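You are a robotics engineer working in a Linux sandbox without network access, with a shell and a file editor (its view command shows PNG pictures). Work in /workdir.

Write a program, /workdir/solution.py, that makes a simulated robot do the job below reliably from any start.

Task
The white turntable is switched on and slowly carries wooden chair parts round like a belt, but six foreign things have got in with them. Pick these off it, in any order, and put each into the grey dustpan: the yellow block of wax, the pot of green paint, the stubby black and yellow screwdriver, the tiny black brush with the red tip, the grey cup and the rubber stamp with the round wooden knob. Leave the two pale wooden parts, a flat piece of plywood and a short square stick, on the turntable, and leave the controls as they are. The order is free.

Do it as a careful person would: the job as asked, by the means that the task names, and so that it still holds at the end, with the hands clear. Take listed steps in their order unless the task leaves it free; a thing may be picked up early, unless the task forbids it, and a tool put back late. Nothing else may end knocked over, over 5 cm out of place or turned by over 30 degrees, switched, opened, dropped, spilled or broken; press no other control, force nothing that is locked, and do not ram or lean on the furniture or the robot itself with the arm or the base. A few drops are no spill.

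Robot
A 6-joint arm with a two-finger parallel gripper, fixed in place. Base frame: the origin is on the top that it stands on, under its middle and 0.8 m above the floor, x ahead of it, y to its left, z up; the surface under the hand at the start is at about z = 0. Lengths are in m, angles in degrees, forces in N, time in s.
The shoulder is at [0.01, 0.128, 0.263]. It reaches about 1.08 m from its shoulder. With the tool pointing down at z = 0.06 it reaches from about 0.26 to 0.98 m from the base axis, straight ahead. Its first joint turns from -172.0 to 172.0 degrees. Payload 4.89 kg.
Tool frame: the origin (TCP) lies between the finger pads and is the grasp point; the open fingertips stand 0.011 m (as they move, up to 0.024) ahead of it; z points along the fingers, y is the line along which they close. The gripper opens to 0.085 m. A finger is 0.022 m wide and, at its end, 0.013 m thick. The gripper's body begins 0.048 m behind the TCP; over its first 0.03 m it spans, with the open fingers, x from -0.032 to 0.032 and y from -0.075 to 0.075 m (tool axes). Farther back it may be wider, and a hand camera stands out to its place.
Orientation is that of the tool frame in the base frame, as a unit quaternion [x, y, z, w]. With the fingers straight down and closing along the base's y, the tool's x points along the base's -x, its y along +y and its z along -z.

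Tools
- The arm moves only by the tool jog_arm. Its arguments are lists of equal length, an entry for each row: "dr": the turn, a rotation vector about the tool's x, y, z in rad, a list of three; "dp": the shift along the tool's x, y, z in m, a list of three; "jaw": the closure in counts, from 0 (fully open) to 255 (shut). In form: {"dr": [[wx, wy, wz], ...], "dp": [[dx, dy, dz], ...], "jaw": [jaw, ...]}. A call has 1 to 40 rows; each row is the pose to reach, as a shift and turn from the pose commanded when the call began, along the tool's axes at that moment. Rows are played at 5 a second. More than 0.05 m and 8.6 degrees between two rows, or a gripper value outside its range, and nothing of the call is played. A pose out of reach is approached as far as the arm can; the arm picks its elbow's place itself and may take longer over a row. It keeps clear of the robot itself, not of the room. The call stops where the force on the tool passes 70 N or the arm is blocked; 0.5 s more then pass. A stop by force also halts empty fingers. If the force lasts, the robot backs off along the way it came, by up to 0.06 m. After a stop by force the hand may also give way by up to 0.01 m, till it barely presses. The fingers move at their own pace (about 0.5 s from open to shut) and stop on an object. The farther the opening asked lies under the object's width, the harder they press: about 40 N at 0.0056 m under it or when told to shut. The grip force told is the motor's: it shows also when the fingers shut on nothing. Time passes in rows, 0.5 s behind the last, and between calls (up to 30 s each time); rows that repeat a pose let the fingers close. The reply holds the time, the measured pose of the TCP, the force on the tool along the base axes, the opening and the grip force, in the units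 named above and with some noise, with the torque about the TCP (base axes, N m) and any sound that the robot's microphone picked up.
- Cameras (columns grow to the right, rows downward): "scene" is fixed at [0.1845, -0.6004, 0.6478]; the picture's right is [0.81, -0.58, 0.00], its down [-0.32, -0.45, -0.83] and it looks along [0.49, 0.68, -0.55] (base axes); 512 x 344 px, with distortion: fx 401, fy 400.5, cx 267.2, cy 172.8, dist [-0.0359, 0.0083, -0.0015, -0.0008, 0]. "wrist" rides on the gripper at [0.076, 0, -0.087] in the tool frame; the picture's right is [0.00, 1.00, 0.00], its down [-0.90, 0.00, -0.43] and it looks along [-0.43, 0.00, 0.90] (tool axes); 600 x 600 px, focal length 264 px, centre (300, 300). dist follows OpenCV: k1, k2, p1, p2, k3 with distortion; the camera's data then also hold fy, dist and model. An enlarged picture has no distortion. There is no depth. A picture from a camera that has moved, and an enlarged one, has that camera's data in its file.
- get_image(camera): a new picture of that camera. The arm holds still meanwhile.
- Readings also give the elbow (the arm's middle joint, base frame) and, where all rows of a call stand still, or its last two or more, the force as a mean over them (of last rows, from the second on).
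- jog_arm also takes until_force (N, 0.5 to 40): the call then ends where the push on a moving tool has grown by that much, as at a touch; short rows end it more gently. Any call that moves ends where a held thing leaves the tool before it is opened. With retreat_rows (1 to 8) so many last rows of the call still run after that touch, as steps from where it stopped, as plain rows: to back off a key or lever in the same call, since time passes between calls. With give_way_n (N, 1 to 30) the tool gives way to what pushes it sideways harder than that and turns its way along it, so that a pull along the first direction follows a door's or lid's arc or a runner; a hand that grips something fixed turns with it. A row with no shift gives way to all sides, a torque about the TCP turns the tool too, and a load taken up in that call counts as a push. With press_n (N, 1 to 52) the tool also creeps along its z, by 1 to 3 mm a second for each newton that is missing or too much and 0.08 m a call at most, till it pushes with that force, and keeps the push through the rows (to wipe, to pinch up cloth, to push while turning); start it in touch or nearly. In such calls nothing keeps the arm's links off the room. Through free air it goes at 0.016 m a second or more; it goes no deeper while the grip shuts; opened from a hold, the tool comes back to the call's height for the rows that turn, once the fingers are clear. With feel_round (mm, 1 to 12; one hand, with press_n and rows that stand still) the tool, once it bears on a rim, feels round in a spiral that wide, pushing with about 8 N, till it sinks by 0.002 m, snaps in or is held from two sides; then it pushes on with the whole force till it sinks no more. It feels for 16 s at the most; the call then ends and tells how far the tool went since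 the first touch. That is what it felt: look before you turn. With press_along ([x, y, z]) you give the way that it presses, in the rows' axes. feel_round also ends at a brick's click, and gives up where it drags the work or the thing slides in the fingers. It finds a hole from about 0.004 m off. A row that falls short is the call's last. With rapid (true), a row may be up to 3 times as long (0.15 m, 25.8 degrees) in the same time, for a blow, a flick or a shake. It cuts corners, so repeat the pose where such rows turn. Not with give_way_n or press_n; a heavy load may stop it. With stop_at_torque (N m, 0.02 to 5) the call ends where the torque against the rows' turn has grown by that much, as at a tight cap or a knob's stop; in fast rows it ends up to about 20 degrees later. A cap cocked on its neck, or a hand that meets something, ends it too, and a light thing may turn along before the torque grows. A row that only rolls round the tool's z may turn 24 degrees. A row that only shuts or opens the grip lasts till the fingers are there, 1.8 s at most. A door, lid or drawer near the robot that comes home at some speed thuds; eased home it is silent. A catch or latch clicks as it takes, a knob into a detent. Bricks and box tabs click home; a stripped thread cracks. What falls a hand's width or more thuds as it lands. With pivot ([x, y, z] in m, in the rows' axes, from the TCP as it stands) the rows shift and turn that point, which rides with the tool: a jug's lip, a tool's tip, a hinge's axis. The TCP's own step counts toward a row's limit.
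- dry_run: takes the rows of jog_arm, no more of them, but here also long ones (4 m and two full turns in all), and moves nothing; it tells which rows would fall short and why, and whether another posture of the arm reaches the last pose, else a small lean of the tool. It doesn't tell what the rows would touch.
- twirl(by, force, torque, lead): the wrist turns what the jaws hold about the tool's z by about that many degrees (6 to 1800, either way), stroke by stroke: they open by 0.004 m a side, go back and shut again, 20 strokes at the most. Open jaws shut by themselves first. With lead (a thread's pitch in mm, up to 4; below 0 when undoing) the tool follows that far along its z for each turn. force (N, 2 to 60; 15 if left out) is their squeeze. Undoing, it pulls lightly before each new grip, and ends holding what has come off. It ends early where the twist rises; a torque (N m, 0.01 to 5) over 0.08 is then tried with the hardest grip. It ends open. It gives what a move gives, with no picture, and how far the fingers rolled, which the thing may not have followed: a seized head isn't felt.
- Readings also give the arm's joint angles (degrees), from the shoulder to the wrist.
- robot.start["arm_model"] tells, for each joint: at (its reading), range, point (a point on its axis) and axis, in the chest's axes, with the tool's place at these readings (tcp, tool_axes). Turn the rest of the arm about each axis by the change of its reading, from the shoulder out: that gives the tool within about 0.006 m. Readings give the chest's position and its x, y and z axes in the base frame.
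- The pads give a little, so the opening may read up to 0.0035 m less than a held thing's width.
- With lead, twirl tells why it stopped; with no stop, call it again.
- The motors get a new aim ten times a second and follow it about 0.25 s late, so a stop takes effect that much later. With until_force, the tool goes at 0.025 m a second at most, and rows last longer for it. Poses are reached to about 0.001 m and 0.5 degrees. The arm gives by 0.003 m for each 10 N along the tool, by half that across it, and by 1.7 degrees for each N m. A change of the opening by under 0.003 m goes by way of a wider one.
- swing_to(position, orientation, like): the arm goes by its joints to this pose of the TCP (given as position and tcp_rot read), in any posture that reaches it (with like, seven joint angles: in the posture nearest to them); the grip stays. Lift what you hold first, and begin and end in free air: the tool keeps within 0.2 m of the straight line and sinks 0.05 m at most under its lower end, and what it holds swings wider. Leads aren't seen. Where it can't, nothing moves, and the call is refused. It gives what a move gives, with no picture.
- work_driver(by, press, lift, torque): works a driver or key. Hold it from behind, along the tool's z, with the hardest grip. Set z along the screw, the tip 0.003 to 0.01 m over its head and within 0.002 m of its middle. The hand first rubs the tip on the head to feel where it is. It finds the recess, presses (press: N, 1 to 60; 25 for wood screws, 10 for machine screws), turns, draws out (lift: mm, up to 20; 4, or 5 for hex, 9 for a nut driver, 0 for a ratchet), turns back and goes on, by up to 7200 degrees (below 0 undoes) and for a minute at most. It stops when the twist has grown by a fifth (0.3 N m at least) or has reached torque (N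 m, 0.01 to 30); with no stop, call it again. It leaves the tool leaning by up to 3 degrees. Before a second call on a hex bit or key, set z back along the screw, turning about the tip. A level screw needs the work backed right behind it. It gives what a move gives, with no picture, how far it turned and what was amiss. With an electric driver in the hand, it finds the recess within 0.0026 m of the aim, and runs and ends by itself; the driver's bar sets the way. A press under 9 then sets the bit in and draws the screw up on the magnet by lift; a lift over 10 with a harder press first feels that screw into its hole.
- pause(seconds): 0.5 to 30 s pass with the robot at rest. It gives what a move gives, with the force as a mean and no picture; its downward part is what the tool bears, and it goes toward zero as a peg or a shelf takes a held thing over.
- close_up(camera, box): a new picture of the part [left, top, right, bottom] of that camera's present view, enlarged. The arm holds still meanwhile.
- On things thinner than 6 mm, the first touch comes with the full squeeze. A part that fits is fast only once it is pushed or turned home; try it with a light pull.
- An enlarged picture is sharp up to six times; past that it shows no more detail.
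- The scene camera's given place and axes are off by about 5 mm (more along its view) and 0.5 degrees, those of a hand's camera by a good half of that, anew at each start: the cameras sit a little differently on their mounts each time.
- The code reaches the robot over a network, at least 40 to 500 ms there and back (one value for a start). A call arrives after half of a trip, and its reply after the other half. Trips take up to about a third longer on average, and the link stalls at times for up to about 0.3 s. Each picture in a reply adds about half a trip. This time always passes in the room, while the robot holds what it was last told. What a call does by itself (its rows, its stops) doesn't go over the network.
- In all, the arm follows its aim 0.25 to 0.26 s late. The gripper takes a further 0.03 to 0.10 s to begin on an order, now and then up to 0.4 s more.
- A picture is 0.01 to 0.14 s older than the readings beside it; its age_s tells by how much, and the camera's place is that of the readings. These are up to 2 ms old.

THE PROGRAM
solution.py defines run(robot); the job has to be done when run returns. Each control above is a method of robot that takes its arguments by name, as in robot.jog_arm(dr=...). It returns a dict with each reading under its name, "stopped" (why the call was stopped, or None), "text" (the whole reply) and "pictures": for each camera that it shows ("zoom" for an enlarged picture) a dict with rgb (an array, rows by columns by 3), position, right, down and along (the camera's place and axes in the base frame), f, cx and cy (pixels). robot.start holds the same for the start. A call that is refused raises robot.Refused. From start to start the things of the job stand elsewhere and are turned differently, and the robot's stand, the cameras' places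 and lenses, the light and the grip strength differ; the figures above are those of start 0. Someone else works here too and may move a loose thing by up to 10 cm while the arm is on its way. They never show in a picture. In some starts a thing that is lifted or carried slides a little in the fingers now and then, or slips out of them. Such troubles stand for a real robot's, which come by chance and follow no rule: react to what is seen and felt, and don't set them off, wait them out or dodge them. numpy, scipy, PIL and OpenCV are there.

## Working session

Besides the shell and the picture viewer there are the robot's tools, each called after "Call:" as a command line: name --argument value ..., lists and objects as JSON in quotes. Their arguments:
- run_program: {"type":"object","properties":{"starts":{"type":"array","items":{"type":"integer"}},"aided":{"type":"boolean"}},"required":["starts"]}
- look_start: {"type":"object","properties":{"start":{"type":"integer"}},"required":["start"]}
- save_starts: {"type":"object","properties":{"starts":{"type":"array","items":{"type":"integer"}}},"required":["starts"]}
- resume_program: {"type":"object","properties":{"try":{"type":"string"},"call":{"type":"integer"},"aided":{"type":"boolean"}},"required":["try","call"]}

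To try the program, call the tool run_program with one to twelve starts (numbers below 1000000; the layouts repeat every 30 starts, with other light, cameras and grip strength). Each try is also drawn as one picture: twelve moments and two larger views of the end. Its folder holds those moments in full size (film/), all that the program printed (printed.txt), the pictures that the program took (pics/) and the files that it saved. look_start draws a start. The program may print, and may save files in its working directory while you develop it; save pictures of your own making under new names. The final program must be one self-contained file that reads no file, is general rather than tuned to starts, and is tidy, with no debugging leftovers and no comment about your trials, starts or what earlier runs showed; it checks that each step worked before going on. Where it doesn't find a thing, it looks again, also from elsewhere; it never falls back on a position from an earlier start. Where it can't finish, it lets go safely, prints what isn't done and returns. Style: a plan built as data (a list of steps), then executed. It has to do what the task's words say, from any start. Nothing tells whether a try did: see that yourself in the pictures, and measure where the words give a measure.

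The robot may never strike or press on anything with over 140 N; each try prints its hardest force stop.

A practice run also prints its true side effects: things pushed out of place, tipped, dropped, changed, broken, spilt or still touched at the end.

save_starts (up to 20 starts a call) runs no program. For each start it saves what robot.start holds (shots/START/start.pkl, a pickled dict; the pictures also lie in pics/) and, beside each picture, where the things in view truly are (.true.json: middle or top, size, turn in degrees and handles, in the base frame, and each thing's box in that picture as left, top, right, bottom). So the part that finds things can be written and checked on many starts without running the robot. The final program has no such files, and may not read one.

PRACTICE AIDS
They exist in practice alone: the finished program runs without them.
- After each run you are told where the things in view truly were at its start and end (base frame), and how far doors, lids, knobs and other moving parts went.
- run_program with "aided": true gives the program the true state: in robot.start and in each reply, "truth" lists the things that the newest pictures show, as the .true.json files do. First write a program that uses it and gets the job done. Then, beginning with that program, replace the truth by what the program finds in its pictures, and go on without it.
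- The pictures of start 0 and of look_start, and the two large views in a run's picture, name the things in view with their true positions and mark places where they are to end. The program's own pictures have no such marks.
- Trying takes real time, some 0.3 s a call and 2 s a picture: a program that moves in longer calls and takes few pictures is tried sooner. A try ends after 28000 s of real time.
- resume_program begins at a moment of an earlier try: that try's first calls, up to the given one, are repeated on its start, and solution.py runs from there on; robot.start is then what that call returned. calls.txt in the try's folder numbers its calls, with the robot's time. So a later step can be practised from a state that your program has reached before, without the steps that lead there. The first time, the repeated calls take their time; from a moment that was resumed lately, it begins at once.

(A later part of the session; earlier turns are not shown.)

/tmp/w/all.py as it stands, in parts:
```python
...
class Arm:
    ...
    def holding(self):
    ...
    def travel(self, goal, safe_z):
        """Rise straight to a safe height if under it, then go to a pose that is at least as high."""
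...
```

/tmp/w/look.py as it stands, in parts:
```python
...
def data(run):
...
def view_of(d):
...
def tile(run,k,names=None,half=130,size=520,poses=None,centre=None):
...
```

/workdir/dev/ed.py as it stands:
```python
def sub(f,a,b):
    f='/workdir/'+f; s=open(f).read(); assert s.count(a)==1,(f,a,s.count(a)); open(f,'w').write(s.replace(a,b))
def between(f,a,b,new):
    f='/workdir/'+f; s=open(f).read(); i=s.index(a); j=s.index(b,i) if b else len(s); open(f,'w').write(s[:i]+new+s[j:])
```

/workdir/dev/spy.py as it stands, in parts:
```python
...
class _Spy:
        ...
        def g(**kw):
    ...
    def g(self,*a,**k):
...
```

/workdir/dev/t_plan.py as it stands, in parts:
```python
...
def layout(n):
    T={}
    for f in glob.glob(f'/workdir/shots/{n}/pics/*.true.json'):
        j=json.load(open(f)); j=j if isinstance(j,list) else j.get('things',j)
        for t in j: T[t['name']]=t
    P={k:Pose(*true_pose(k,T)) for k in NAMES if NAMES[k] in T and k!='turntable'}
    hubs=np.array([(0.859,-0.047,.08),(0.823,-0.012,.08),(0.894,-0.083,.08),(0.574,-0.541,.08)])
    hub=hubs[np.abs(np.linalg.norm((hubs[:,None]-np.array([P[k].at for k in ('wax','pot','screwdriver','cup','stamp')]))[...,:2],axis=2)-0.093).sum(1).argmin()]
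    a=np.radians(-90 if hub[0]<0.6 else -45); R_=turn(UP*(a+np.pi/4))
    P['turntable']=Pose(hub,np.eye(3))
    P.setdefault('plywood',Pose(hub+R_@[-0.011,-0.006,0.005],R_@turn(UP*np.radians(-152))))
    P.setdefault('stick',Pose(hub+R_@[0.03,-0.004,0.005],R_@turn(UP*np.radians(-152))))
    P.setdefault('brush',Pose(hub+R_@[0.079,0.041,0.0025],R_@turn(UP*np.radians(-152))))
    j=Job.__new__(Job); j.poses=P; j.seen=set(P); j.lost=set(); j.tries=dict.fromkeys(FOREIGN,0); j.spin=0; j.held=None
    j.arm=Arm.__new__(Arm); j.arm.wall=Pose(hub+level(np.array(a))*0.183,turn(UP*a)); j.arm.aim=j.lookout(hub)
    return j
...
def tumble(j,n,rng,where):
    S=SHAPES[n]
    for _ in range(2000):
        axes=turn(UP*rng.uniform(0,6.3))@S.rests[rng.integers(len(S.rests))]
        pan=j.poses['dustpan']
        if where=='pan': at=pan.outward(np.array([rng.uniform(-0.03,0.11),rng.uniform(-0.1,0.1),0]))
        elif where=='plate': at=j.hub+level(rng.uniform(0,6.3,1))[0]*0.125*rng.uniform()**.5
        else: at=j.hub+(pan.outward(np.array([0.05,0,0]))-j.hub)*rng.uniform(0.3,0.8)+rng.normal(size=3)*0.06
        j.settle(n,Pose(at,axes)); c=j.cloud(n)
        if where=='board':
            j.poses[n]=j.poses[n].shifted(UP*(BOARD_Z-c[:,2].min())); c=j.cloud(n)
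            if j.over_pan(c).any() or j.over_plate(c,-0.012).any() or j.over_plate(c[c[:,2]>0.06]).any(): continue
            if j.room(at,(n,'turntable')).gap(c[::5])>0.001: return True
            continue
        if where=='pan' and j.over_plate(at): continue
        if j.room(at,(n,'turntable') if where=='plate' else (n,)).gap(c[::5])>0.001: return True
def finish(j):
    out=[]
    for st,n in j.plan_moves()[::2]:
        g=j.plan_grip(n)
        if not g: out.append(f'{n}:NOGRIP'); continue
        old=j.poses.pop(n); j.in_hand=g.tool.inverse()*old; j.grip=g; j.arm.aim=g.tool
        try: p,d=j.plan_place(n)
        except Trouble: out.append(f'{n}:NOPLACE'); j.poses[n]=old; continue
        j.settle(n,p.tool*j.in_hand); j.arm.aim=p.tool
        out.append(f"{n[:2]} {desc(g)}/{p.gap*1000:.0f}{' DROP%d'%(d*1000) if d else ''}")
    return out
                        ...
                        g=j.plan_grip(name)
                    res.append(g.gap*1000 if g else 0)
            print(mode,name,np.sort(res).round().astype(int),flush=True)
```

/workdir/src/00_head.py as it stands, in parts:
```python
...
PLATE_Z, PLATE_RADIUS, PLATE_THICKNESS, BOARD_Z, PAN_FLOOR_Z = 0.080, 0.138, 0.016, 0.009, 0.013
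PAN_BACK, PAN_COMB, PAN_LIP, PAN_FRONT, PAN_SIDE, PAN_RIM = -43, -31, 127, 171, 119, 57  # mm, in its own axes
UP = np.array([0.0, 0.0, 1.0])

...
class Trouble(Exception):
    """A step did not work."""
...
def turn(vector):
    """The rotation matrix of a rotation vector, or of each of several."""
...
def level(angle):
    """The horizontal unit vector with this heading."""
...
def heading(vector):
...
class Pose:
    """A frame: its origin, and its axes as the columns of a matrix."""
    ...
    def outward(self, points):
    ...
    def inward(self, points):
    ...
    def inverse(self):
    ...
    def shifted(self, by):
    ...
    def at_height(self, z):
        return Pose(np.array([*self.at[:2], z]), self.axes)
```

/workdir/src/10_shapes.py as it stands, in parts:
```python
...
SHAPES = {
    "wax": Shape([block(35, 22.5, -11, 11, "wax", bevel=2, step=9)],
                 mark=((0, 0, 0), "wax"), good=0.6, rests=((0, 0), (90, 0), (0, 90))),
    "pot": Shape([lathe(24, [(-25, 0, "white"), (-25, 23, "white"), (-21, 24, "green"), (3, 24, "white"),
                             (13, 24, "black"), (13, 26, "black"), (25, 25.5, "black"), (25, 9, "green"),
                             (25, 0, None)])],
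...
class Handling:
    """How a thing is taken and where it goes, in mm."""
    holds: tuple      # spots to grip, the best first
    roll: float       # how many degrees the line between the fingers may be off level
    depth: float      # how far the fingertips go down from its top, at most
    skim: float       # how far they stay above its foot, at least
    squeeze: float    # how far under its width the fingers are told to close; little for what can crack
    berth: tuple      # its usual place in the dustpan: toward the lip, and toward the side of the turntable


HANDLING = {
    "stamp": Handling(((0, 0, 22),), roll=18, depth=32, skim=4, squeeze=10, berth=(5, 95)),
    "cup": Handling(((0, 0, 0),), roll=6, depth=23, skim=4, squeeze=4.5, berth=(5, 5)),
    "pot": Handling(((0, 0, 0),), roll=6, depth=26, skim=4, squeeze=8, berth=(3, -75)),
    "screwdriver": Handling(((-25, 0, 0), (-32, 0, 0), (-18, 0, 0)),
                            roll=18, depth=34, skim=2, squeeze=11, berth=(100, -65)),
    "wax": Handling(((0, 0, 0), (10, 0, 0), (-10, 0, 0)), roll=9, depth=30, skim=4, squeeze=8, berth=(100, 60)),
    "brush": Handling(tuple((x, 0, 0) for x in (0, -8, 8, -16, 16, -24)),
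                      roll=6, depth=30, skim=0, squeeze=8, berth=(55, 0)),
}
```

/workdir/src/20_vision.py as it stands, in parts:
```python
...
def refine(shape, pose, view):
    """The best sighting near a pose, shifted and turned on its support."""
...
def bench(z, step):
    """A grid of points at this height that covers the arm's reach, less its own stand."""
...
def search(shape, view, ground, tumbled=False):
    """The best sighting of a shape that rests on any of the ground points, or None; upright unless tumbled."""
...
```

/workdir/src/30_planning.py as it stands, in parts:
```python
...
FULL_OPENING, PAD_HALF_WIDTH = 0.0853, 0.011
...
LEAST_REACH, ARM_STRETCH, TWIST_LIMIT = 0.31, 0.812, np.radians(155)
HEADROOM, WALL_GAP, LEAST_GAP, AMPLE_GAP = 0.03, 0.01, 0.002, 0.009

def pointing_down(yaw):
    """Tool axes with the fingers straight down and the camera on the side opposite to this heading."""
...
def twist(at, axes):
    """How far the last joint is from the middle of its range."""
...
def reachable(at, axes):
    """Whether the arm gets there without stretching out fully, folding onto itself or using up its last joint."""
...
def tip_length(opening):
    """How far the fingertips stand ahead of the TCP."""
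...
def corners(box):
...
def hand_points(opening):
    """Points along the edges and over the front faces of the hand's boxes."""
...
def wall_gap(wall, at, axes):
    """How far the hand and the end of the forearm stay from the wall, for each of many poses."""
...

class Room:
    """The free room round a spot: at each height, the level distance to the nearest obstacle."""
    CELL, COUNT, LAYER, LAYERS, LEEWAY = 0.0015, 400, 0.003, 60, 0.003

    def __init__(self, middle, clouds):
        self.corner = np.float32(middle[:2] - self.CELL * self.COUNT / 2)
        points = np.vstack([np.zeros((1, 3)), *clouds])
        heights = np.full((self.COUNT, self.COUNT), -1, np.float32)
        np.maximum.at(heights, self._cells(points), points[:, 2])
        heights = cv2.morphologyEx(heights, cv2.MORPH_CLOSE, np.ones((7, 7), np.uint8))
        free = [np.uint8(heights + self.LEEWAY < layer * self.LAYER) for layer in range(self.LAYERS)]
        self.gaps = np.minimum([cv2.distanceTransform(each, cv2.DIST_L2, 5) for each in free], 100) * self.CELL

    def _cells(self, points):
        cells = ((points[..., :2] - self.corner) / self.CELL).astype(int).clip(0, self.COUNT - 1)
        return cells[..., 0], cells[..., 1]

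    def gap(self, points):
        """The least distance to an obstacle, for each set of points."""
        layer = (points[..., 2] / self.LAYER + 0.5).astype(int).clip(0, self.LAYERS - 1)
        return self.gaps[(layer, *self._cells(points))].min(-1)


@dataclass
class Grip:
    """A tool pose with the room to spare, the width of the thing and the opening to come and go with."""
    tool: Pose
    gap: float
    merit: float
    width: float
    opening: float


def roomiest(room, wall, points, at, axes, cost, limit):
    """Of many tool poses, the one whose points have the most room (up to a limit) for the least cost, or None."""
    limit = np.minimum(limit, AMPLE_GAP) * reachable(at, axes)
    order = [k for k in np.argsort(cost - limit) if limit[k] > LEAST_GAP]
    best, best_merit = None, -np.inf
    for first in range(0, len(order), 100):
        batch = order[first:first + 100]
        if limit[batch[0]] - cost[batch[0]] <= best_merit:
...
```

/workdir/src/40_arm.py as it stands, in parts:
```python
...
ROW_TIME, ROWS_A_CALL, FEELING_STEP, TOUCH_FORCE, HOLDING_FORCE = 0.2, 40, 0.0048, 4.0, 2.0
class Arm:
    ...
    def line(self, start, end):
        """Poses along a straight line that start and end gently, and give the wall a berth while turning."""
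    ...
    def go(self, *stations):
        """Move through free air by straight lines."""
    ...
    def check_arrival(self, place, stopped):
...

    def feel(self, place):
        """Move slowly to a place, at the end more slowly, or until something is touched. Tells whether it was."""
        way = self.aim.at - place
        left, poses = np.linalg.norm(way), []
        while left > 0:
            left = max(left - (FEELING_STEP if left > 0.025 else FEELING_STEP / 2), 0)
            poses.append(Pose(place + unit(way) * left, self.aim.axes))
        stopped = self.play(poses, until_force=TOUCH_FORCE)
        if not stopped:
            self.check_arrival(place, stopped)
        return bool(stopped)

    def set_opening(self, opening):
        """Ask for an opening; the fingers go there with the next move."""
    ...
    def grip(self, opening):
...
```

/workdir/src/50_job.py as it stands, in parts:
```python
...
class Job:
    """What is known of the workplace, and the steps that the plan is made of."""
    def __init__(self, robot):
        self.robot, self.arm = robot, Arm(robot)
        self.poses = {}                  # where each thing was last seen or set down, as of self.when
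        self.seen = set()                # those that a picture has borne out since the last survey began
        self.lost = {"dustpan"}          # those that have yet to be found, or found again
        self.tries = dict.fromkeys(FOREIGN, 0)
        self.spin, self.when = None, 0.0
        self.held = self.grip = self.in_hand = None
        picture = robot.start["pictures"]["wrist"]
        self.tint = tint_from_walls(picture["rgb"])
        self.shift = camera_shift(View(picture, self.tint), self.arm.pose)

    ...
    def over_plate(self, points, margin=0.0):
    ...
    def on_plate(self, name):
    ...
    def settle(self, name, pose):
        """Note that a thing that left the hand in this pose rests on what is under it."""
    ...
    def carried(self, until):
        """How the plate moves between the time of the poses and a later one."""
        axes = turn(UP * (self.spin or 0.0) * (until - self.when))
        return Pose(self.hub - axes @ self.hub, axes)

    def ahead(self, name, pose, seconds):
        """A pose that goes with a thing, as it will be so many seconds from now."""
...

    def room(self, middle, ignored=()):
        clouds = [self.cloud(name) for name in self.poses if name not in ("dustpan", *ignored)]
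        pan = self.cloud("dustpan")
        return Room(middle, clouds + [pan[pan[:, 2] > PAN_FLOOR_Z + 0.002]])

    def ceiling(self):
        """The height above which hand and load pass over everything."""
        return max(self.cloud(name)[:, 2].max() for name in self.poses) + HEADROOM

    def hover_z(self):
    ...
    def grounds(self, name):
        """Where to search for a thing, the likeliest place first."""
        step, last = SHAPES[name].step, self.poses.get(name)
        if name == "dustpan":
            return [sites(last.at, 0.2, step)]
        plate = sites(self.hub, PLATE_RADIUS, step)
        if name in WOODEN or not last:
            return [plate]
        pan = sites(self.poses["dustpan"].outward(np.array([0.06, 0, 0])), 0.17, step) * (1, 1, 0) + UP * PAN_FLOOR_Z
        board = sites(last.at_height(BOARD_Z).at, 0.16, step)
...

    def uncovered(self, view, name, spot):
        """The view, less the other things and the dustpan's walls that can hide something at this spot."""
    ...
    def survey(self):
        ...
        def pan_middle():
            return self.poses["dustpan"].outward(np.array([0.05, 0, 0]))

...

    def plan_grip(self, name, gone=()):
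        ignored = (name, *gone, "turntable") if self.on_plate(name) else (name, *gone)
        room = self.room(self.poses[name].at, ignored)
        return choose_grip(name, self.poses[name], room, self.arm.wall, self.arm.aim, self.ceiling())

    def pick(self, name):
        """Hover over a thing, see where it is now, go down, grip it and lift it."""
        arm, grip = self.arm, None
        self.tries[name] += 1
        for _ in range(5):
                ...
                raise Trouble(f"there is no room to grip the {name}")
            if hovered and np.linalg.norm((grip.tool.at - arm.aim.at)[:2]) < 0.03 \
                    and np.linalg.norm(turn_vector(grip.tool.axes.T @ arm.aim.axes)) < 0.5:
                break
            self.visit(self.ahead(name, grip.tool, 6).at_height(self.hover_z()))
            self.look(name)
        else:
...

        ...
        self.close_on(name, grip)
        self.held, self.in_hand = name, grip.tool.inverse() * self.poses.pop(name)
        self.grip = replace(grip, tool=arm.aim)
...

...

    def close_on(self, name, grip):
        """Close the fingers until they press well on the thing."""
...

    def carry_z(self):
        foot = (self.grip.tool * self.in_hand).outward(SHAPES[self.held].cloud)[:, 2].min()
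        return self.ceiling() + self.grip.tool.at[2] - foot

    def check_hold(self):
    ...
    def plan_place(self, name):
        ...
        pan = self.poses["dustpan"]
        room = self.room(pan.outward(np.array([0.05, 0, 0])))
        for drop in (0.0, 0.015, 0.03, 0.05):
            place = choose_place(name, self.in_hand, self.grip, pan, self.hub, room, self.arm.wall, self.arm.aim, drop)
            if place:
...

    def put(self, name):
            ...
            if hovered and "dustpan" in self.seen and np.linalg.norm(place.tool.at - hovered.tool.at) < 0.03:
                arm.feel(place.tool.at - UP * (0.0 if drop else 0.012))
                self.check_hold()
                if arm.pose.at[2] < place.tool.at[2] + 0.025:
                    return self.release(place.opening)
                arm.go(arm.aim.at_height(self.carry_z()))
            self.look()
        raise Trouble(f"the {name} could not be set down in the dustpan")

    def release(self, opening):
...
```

```bash
cd /workdir && python3 - <<'E'
import sys; sys.path.insert(0,'dev')
from ed import *
P='src/30_planning.py'
between(P,'class Room:',None,'''class Room:
    """The free room round a spot: at each height, the level distance to the nearest obstacle.

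    Each cloud of points is solid down to the bench. A turntable that is given by its hub has room under its rim.
    """
    CELL, COUNT, LAYER, LAYERS, LEEWAY = 0.0015, 400, 0.003, 60, 0.003

    def __init__(self, middle, clouds, hub=None):
        self.corner = np.float32(middle[:2] - self.CELL * self.COUNT / 2)
        points = np.vstack([np.zeros((1, 3)), *clouds])
        heights = np.full((self.COUNT, self.COUNT), -1, np.float32)
        np.maximum.at(heights, self._cells(points), points[:, 2])
        heights = cv2.morphologyEx(heights, cv2.MORPH_CLOSE, np.ones((7, 7), np.uint8))
        self.gaps = np.empty((self.LAYERS, self.COUNT, self.COUNT), np.float32)
        for layer in range(self.LAYERS):
            below = layer * self.LAYER - self.LEEWAY
            free = np.uint8(heights < below)
            if hub is not None and below < PLATE_Z:
                radius = next(radius for top, radius in TURNTABLE_TIERS if below < top)
                cv2.circle(free, [int(cell) for cell in self._cells(hub)[::-1]], round(radius / self.CELL), 0, -1)
            self.gaps[layer] = np.minimum(cv2.distanceTransform(free, cv2.DIST_L2, 5), 100) * self.CELL

    def _cells(self, points):
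        cells = ((points[..., :2] - self.corner) / self.CELL).astype(int).clip(0, self.COUNT - 1)
        return cells[..., 0], cells[..., 1]

    def gap(self, points):
        """The least distance to an obstacle, for each set of points."""
        layer = (points[..., 2] / self.LAYER + 0.5).astype(int).clip(0, self.LAYERS - 1)
        return self.gaps[(layer, *self._cells(points))].min(-1)


@dataclass
class Grip:
    """Where the hand takes or leaves a thing."""
    tool: Pose
    gap: float          # the room to spare
    opening: float      # of the fingers, to come and go with
    width: float = 0.0
    thing: Pose = None  # as it lies once the fingers have closed
    slant: float = 0.0  # how far the hand comes and goes along its fingers, not straight down and up

    @property
    def entry(self):
        return self.tool.shifted(-self.tool.axes[:, 2] * self.slant)


class Choice:
    """Of all the tool poses offered, keeps the one whose points have the most room for the least cost."""

    def __init__(self, room, wall):
        self.room, self.wall, self.best, self.merit = room, wall, None, -np.inf

    def offer(self, points, at, axes, cost, limit, **facts):
        limit = np.minimum(limit, AMPLE_GAP) * reachable(at, axes)
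        order = [k for k in np.argsort(cost - limit) if limit[k] > LEAST_GAP]
        for first in range(0, len(order), 50):
            batch = order[first:first + 50]
            if limit[batch[0]] - cost[batch[0]] <= self.merit:
                break
            placed = np.float32(points) @ np.float32(axes[batch]).transpose(0, 2, 1) + np.float32(at[batch])[:, None]
            gap = np.min([self.room.gap(placed), wall_gap(self.wall, at[batch], axes[batch]) - WALL_GAP, limit[batch]], 0)
            merit = np.where(gap > LEAST_GAP, gap - cost[batch], -np.inf)
            k = merit.argmax()
            if merit[k] > self.merit:
                self.best, self.merit = Grip(Pose(at[batch[k]], axes[batch[k]]), gap[k], **facts), merit[k]


def closings(name, pose, tips_z):
    """Ways to close on a thing: across its narrowest, along its sides, or askew so that it turns into line.

    Each is its cost, the thing's pose and width once gripped, the span that the open pads must clear, and the
    yaws with their middles.
    """
    handling = HANDLING[name]
    skews = sorted(np.radians(np.arange(-handling.skew, handling.skew + 1, 15)), key=abs)
    for skew, (rank, hold) in itertools.product(skews, enumerate(pose.outward(np.array(handling.holds) / 1000))):
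        thing = turning(hold, skew) * pose
        cloud = thing.outward(SHAPES[name].cloud)
        cloud = cloud[cloud[:, 2] >= tips_z] - hold
        yaws = heading(thing.axes[:, np.abs(thing.axes[2]).round(1).argmin()]) + np.radians(np.arange(0, 360, 10))
        across = level(yaws + np.pi / 2)
        between_pads = np.ma.array(across @ cloud.T, mask=np.abs(level(yaws) @ cloud.T) > PAD_HALF_WIDTH)
        low, high = between_pads.min(1).data, between_pads.max(1).data
        widths, middles = high - low, hold + across * (high + low)[:, None] / 2
        narrow = widths < widths.min() + 0.0012
        sides = ~narrow & (np.arange(len(yaws)) % 9 == 0) & (widths < FULL_OPENING - 0.008) & (skew == 0)
        for chosen, cost in ((narrow, 0.01 * abs(skew)), (sides, 0.004)):
            if chosen.any():
                width = widths[chosen].max()
                span = width / np.cos(skew) + 2 * PAD_HALF_WIDTH * np.tan(abs(skew))
                yield cost + 0.0004 * rank, thing, width, span, yaws[chosen], middles[chosen]


def choose_grip(name, pose, choice, hand, ceiling, slant):
    """The best way to take a thing from above, or None. Upright grips near the hand's present yaw are preferred."""
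    handling, heights = HANDLING[name], pose.outward(SHAPES[name].cloud)[:, 2]
    tips_z = max(heights.min() + handling.skim / 1000, heights.max() - handling.depth / 1000)
    leans = np.radians([(roll, pitch, 0) for roll in np.linspace(-1, 1, 7) * handling.roll
                        for pitch in range(-48, 49, 8)])
    lean_costs = np.abs(leans) @ (0.01 + 0.0015 / np.radians(handling.roll), 0.006, 0)
    way_in = np.outer(np.arange(0, slant + 0.001, SLANT / 4), (0, 0, -1))
    for cost, thing, width, span, yaws, middles in closings(name, pose, tips_z):
        axes = np.concatenate([pointing_down(yaw) @ turn(leans) for yaw in yaws])
        contact = np.repeat(middles, len(leans), 0)
        contact[:, 2] = tips_z + min(0.015, (heights.max() - tips_z) / 2)
        shut = hand_points(width)
        at = contact + axes[..., 2] * ((tips_z - contact[:, 2] - (axes[:, 2] @ shut.T).min(1)) / axes[:, 2, 2])[:, None]
        cost = cost + np.tile(lean_costs, len(yaws)) + 0.0004 * np.abs(twist(at, axes) - twist(hand.at, hand.axes))
        can_lift = reachable(at - axes[..., 2] * slant + UP * (ceiling - heights.min()), axes)
        for play in np.unique(np.minimum((0.011, 0.008, 0.0055, 0.0035), width + 0.001))[::-1]:
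            opening = min(span + 2 * play, FULL_OPENING)
            points = (np.vstack([shut, hand_points(opening)]) + way_in[:, None]).reshape(-1, 3)
            choice.offer(points, at, axes, cost - 0.1 * play, can_lift * ((opening - span) / 2 + 0.001),
                         opening=opening, width=width, thing=thing, slant=slant)
    return choice.best


def choose_place(name, grip, choice, hand, pan, side, drop):
    """The best way to set a held thing down in the dustpan as it stood before, or None.

    With a drop the hand stays that much higher and the thing may reach onto the lip; with over 3 cm, it may also
    come to lie on other things.
    """
    cloud = grip.thing.outward(SHAPES[name].edge_points[::3])
    foot = np.array([*grip.thing.at[:2], cloud[:, 2].min()])
    spots = corners([np.arange(PAN_COMB + 20, PAN_LIP - 20, 6), np.arange(15 - PAN_SIDE, PAN_SIDE - 14, 8), [0]]) / 1000
    square = heading(pan.axes[:, 0]) - heading(grip.thing.axes[:, 0])
    spins = turn(np.outer(square + np.radians(np.arange(0, 360, 15)), UP))
    outlines = ((cloud - foot) @ spins.transpose(0, 2, 1) @ pan.axes)[..., :2]
    least, most = np.array([(PAN_COMB, -PAN_SIDE), (PAN_LIP + (18 if drop else 3), PAN_SIDE)]) / 1000
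    inside = np.minimum(spots[:, :2] + outlines.min(1)[:, None] - least, most - spots[:, :2] - outlines.max(1)[:, None])
    floor = pan.outward(spots) * (1, 1, 0) + UP * (PAN_FLOOR_Z + drop)
    at = (floor + (spins @ (grip.tool.at - foot))[:, None]).reshape(-1, 3)
    axes = np.repeat(spins @ grip.tool.axes, len(spots), 0)
    detour = np.linalg.norm(spots[:, :2] - np.array(HANDLING[name].berth) / 1000 * (1, side), axis=1)
    cost = 0.06 * np.tile(detour, len(spins)) + 0.0004 * np.abs(twist(at, axes) - twist(hand.at, hand.axes))
    opening = min(grip.width + 0.009, FULL_OPENING)
    points = np.vstack([grip.tool.inward(cloud - UP * drop * (drop <= 0.03)), hand_points(opening)])
    choice.offer(points, at, axes, cost, inside.min(2).ravel(), opening=opening)
    return choice.best
''')
sub(P,'HEADROOM, WALL_GAP, LEAST_GAP, AMPLE_GAP = 0.03, 0.01, 0.002, 0.009','HEADROOM, WALL_GAP, LEAST_GAP, AMPLE_GAP, SLANT = 0.03, 0.01, 0.002, 0.009, 0.08')
H='src/00_head.py'
sub(H,'PAN_BACK, PAN_COMB,','TURNTABLE_TIERS = ((0.018, 0.126), (0.057, 0.117), (PLATE_Z, PLATE_RADIUS))  # up to this height, this radius\nPAN_BACK, PAN_COMB,')
open('/workdir/'+H,'a').write('''

def turning(pivot, angle):
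    """The motion that turns about the upright line through a point."""
    axes = turn(UP * angle)
    return Pose(pivot - axes @ pivot, axes)
''') if False else None
sub(H,'''        return Pose(np.array([*self.at[:2], z]), self.axes)
''','''        return Pose(np.array([*self.at[:2], z]), self.axes)


def turning(pivot, angle):
    """The motion that turns about the upright line through a point."""
    axes = turn(UP * angle)
    return Pose(pivot - axes @ pivot, axes)
''')
S='src/10_shapes.py'
sub(S,'''side of the turntable
''','''side of the turntable
    skew: float = 0   # by how many degrees the closing fingers can turn it into line
''')
sub(S,'berth=(55, 0))','berth=(55, 0), skew=45)')
A='src/40_arm.py'
between(A,'    def feel','        stopped = self.play(poses, until','''    def feel(self, *places):
        """Move slowly through places, at the end more slowly, or until something is touched. Tells whether it was."""
        path = np.array([*places[::-1], self.aim.at])
        left = np.r_[0, np.cumsum(np.linalg.norm(np.diff(path, axis=0), axis=1))]
        marks = np.r_[np.arange(0, 0.025, FEELING_STEP / 2), np.arange(0.028, left[-1], FEELING_STEP), left]
        marks = np.unique(marks[marks < left[-1]])[::-1]
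        poses = [Pose(np.array([np.interp(mark, left, axis) for axis in path.T]), self.aim.axes) for mark in marks]
''')
sub(A,'self.check_arrival(place, stopped)\n        return bool','self.check_arrival(places[-1], stopped)\n        return bool')
J='src/50_job.py'
sub(J,'''        axes = turn(UP * (self.spin or 0.0) * (until - self.when))
        return Pose(self.hub - axes @ self.hub, axes)
''','''        return turning(self.hub, (self.spin or 0.0) * (until - self.when))
''')
between(J,'    def room(self','    def ceiling','''    def obstacles(self, above, ignored=()):
        clouds = [self.cloud(name) for name in self.poses if name not in ignored]
        return [cloud[cloud[:, 2] > above + 0.002] for cloud in clouds]

''')
between(J,'    def plan_grip','    def pick','''    def plan_grip(self, name, gone=()):
        """A thing that has fallen off the plate is approached along the fingers, to get under the plate's rim."""
        pose, fallen = self.poses[name], not self.on_plate(name)
        tips_z = self.cloud(name)[:, 2].min() + HANDLING[name].skim / 1000
        room = Room(pose.at, self.obstacles(tips_z, (name, *gone, "turntable")), self.hub if fallen else None)
        return choose_grip(name, pose, Choice(room, self.arm.wall), self.arm.aim, self.ceiling(), SLANT * fallen)

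''')
sub(J,'np.linalg.norm((grip.tool.at - arm.aim.at)[:2])','np.linalg.norm((grip.entry.at - arm.aim.at)[:2])')
sub(J,'self.ahead(name, grip.tool, 6)','self.ahead(name, grip.entry, 6)')
between(J,'        self.held, self.in_hand = name,','    def close_on','''        self.held, self.in_hand = name, grip.tool.inverse() * grip.thing
        self.grip = replace(grip, tool=arm.aim, thing=arm.aim * self.in_hand)
        del self.poses[name]
        self.seen.discard(name)
        arm.go(self.grip.entry, self.grip.entry.at_height(self.carry_z()))
        self.check_hold()

    def reach_round(self, name, grip):
        """Lower the open fingers round a thing, feeling for its support where they must come close to that."""
        arm, skim = self.arm, HANDLING[name].skim / 1000
        low = grip.tool.at[2] - tip_length(grip.width) < self.cloud(name)[:, 2].min() + 0.01
        beyond = 0.016 if low and not (skim and self.on_plate(name)) else 0.0
        seconds = (arm.aim.at[2] - grip.tool.at[2]) / FEELING_STEP * ROW_TIME + 4
        goal = replace(grip, tool=self.ahead(name, grip.tool, seconds))
        arm.set_opening(grip.opening)
        arm.go(goal.entry.at_height(arm.aim.at[2]))
        if arm.feel(goal.entry.at + UP * 0.003, goal.tool.at + UP * 0.003, goal.tool.at - UP * beyond):
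            if arm.pose.at[2] > goal.tool.at[2] + 0.005:
                raise Trouble(f"the hand met something on its way down to the {name}")
            arm.go(arm.aim.shifted(UP * (skim + 0.0004)))

''')
sub(J,'''        foot = (self.grip.tool * self.in_hand).outward(SHAPES[self.held].cloud)[:, 2].min()
''','''        foot = self.grip.thing.outward(SHAPES[self.held].cloud)[:, 2].min()
''')
sub(J,'''        room = self.room(pan.outward(np.array([0.05, 0, 0])))
''','''        room = Room(pan.outward(PAN_MIDDLE), self.obstacles(PAN_FLOOR_Z))
        side = np.sign(pan.inward(self.hub)[1])
''')
sub(J,'choose_place(name, self.in_hand, self.grip, pan, self.hub, room, self.arm.wall, self.arm.aim, drop)','choose_place(name, self.grip, Choice(room, self.arm.wall), self.arm.aim, pan, side, drop)')
sub(J,'outward(np.array([0.05, 0, 0]))','outward(PAN_MIDDLE)')
sub(J,'outward(np.array([0.06, 0, 0]))','outward(PAN_MIDDLE)')
sub(H,'UP = np.array([0.0, 0.0, 1.0])','PAN_MIDDLE, UP = np.array([0.055, 0.0, 0.0]), np.array([0.0, 0.0, 1.0])')
sub('dev/t_plan.py',"j.in_hand=g.tool.inverse()*old","j.in_hand=g.tool.inverse()*g.thing")
sub('dev/t_plan.py',"j.room(at,(n,'turntable')).gap","Room(at,j.obstacles(0.013,(n,'turntable'))).gap")
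sub('dev/t_plan.py',"j.room(at,(n,'turntable') if where=='plate' else (n,)).gap","Room(at,j.obstacles(0.013,(n,'turntable') if where=='plate' else (n,))).gap")
sub('dev/t_plan.py',"if where=='pan' and j.over_plate(at): continue","if where=='pan' and j.over_plate(at): continue")
E
grep -n "def let_go" -B10 -A18 src/50_job.py; cd dev; sed -i 's/res.append(g.gap\*1000 if g else 0)/res.append(g.gap*1000 if g else 0)/' t_plan.py;  export OMP_NUM_THREADS=1 OPENBLAS_NUM_THREADS=1; (timeout 570 python3 t_plan.py board 0 > /tmp/p0 2>&1 & timeout 570 python3 t_plan.py plain 0 > /tmp/p1 2>&1; wait); cat /tmp/p0 /tmp/p1
```

```text
313-            self.look()
314-        raise Trouble(f"the {name} could not be set down in the dustpan")
315-
316-    def release(self, opening):
317-        name, self.held = self.held, None
318-        self.settle(name, self.arm.aim * self.in_hand)
319-        self.seen.add(name)
320-        self.arm.grip(opening)
321-        self.arm.go(self.arm.aim.at_height(self.hover_z()))
322-
323:    def let_go(self):
324-        """Empty the hand safely and lift it: a thing still held goes back where it came from."""
325-        arm = self.arm
326-        if self.held:
327-            arm.note(self.robot.pause(seconds=0.5))
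328-            if arm.holding():
329-                arm.travel(self.grip.tool.at_height(self.carry_z()), self.carry_z())
330-                arm.feel(self.grip.tool.at - UP * 0.005)
331-                return self.release(self.grip.opening)
332-            self.settle(self.held, arm.pose * self.in_hand)
333-            self.lost.add(self.held)
334-            self.held = None
335-        if "turntable" in self.poses and arm.aim.at[2] < self.hover_z():
336-            arm.go(arm.aim.at_height(self.hover_z()))
337-
338-    # ------------------------------------------------------------ plans
339-
340-    def plan_look(self):
341-        needed = {"find_turntable": "turntable" not in self.poses, "find_dustpan": "dustpan" in self.lost,
board stamp [0 6 7 8 9 9 9 9 9 9 9 9 9 9 9 9 9 9 9 9 9 9 9 9 9]
board cup [0 8 9 9 9 9 9 9 9 9 9 9 9 9 9 9 9 9 9 9 9 9 9 9 9]
board pot [0 7 9 9 9 9 9 9 9 9 9 9 9 9 9 9 9 9 9 9 9 9 9 9 9]
board screwdriver [0 0 0 0 0 0 4 6 8 9 9 9 9 9 9 9 9 9 9 9 9 9 9 9 9]
board wax [2 3 4 5 5 6 8 9 9 9 9 9 9 9 9 9 9 9 9 9 9 9 9 9 9]
board brush [0 0 2 4 4 7 7 7 7 7 7 7 7 7 7 7 8 8 8 9 9 9 9 9 9]
0 | st 9/9 | cu 9/9 | po 9/9 | sc 8/9 | wa 9/9 | br 7/9
2 | st 9/9 | cu 9/9 | po 9/9 | sc 8/9 | wa 9/9 | br 7/5
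4 | st 9/9 | cu 9/9 | po 9/9 | sc 9<0,-8>/9 | wa 9/9 | br 7/3
6 | st 9/9 | cu 9/9 | po 9/9 | sc 9<0,-8>/9 | wa 9/9 | br 7<-2,0>/9
8 | st 9/9 | cu 9/9 | po 9/9 | sc 8/9 | wa 9/9 | br 7/9
10 | st 9/9 | cu 9/9 | po 9/9 | sc 9<-18,0>/9 | wa 9/9 | br 7/5
12 | st 9/9 | cu 9/9 | po 9/9 | sc 8/9 | wa 9/4 | br 7/5
14 | st 9/9 | cu 9/9 | po 9/9 | sc 8/9 | wa 9/9 | br 7/8
16 | st 9/9 | cu 9/9 | po 9/9 | sc 8/9 | wa 9/9 | br 7/6
18 | st 9/9 | cu 9/9 | po 9/9 | sc 9<0,-8>/9 | wa 9/9 | br 7/8
20 | st 9/9 | cu 9/9 | po 9/9 | sc 8/9 | wa 9/9 | br 7/5
22 | st 9/9 | cu 9/9 | po 9/9 | sc 9<0,-8>/9 | wa 9/9 | br 7/3
24 | st 9/9 | cu 9/9 | po 9/9 | sc 9/9 | wa 9/9 | br 7/9
26 | st 9/9 | cu 9/9 | po 9/9 | sc 9<0,-8>/9 | wa 9/9 | br 7/5
28 | st 9/9 | cu 9/9 | po 9/9 | sc 9<0,-8>/9 | wa 9/9 | br 7/7
```

```bash
cd /workdir && python3 - <<'E'
import sys; sys.path.insert(0,'dev')
from ed import *
J='src/50_job.py'
between(J,'    def release','    # ------------------------------------------------------------ plans','''    def release(self):
        name, self.held = self.held, None
        self.settle(name, self.arm.aim * self.in_hand)
        self.seen.add(name)
        self.arm.grip(self.site.opening)
        self.withdraw(self.hover_z())

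    def withdraw(self, z):
        """Back the hand out the way that it came in, and up to this height."""
        entry = replace(self.site, tool=self.arm.aim).entry
        self.arm.go(entry, entry.at_height(max(z, entry.at[2])))
        self.site = None

    def let_go(self):
        """Empty the hand safely and lift it: a thing still held goes back where it came from."""
        arm = self.arm
        arm.play([arm.aim] * 3)
        if self.held and not arm.holding():
            self.settle(self.held, arm.pose * self.in_hand)
            self.lost.add(self.held)
            self.held = None
        if self.site:
            self.withdraw(self.carry_z() if self.held else self.hover_z())
        if self.held:
            arm.travel(self.grip.entry.at_height(self.carry_z()), self.carry_z())
            self.site = self.grip
            arm.feel(self.grip.entry.at, self.grip.tool.at, self.grip.tool.at - UP * 0.005)
            self.release()

''')
sub(J,'''        arm.go(self.grip.entry, self.grip.entry.at_height(self.carry_z()))
''','''        self.withdraw(self.carry_z())
''')
sub(J,'''        goal = replace(grip, tool=self.ahead(name, grip.tool, seconds))
        arm.set_opening(grip.opening)
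        arm.go(goal.entry.at_height(arm.aim.at[2]))
''','''        goal = replace(grip, tool=self.ahead(name, grip.tool, seconds))
        arm.set_opening(grip.opening)
        arm.go(goal.entry.at_height(arm.aim.at[2]))
        self.site = goal
''')
sub(J,'''                arm.feel(place.tool.at - UP * (0.0 if drop else 0.012))
''','''                self.site = place
                arm.feel(place.tool.at - UP * (0.0 if drop else 0.012))
''')
sub(J,'''                    return self.release(place.opening)
                arm.go(arm.aim.at_height(self.carry_z()))
''','''                    return self.release()
                self.withdraw(self.carry_z())
''')
sub(J,'''        self.held = self.grip = self.in_hand = None
''','''        self.held = self.grip = self.in_hand = None
        self.site = None                 # the grip or place that the hand is down at
''')
sub('src/10_shapes.py','berth=(100, -65))','berth=(100, -65), skew=45)')
E
cd dev; cat >> look.py <<'E'
def job_at(run,k):
    d=data(run)[k]; j=Job.__new__(Job); j.poses={n:Pose(*p) for n,p in d['before'].items()}; j.seen=set(d['seen_before']); j.lost=set(); j.held=d['held']; j.spin=0
    return j,view_of(d),d
E
python3 - <<'E'
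from look import *
t=[]
for k in (15,16,18,19,20):
    j,v,d=job_at('016_start83',k); j.lost={'brush'}
    tp=Pose(np.array([0.747,0.051,0.012]),turn(UP*np.radians(28)))
    for g in j.grounds('brush'):
        c=j.uncovered(v,'brush',g.mean(0)+UP*0.01); f=search(SHAPES['brush'],c,g,True)
        print(k,len(g),f and (f.pose.at,round(f.score,2),round(f.sight,2)),end=' | ')
    r=refine(SHAPES['brush'],tp,c); print('true',round(r.score,2),round(r.sight,2))
E
```

```text
15 14947 None | 15 12731 (array([0.7 , 0.04, 0.02]), np.float64(0.41), np.float32(0.57)) | 15 7982 (array([0.72, 0.02, 0.01]), np.float64(0.37), np.float32(1.0)) | true 0.0 0.0
16 14947 None | 16 12731 None | 16 7982 (array([0.74, 0.05, 0.01]), np.float64(0.58), np.float32(0.68)) | true 0.56 0.72
18 14947 None | 18 12731 None | 18 7982 (array([0.74, 0.05, 0.01]), np.float64(0.62), np.float32(0.64)) | true 0.55 0.69
19 14947 None | 19 12731 None | 19 7982 (array([0.71, 0.05, 0.01]), np.float64(0.39), np.float32(1.0)) | true 0.0 0.0
20 14947 None | 20 12731 (array([0.7 , 0.05, 0.02]), np.float64(0.4), np.float32(1.0)) | 20 7982 (array([0.75, 0.05, 0.01]), np.float64(0.64), np.float32(0.75)) | true 0.61 0.83
```

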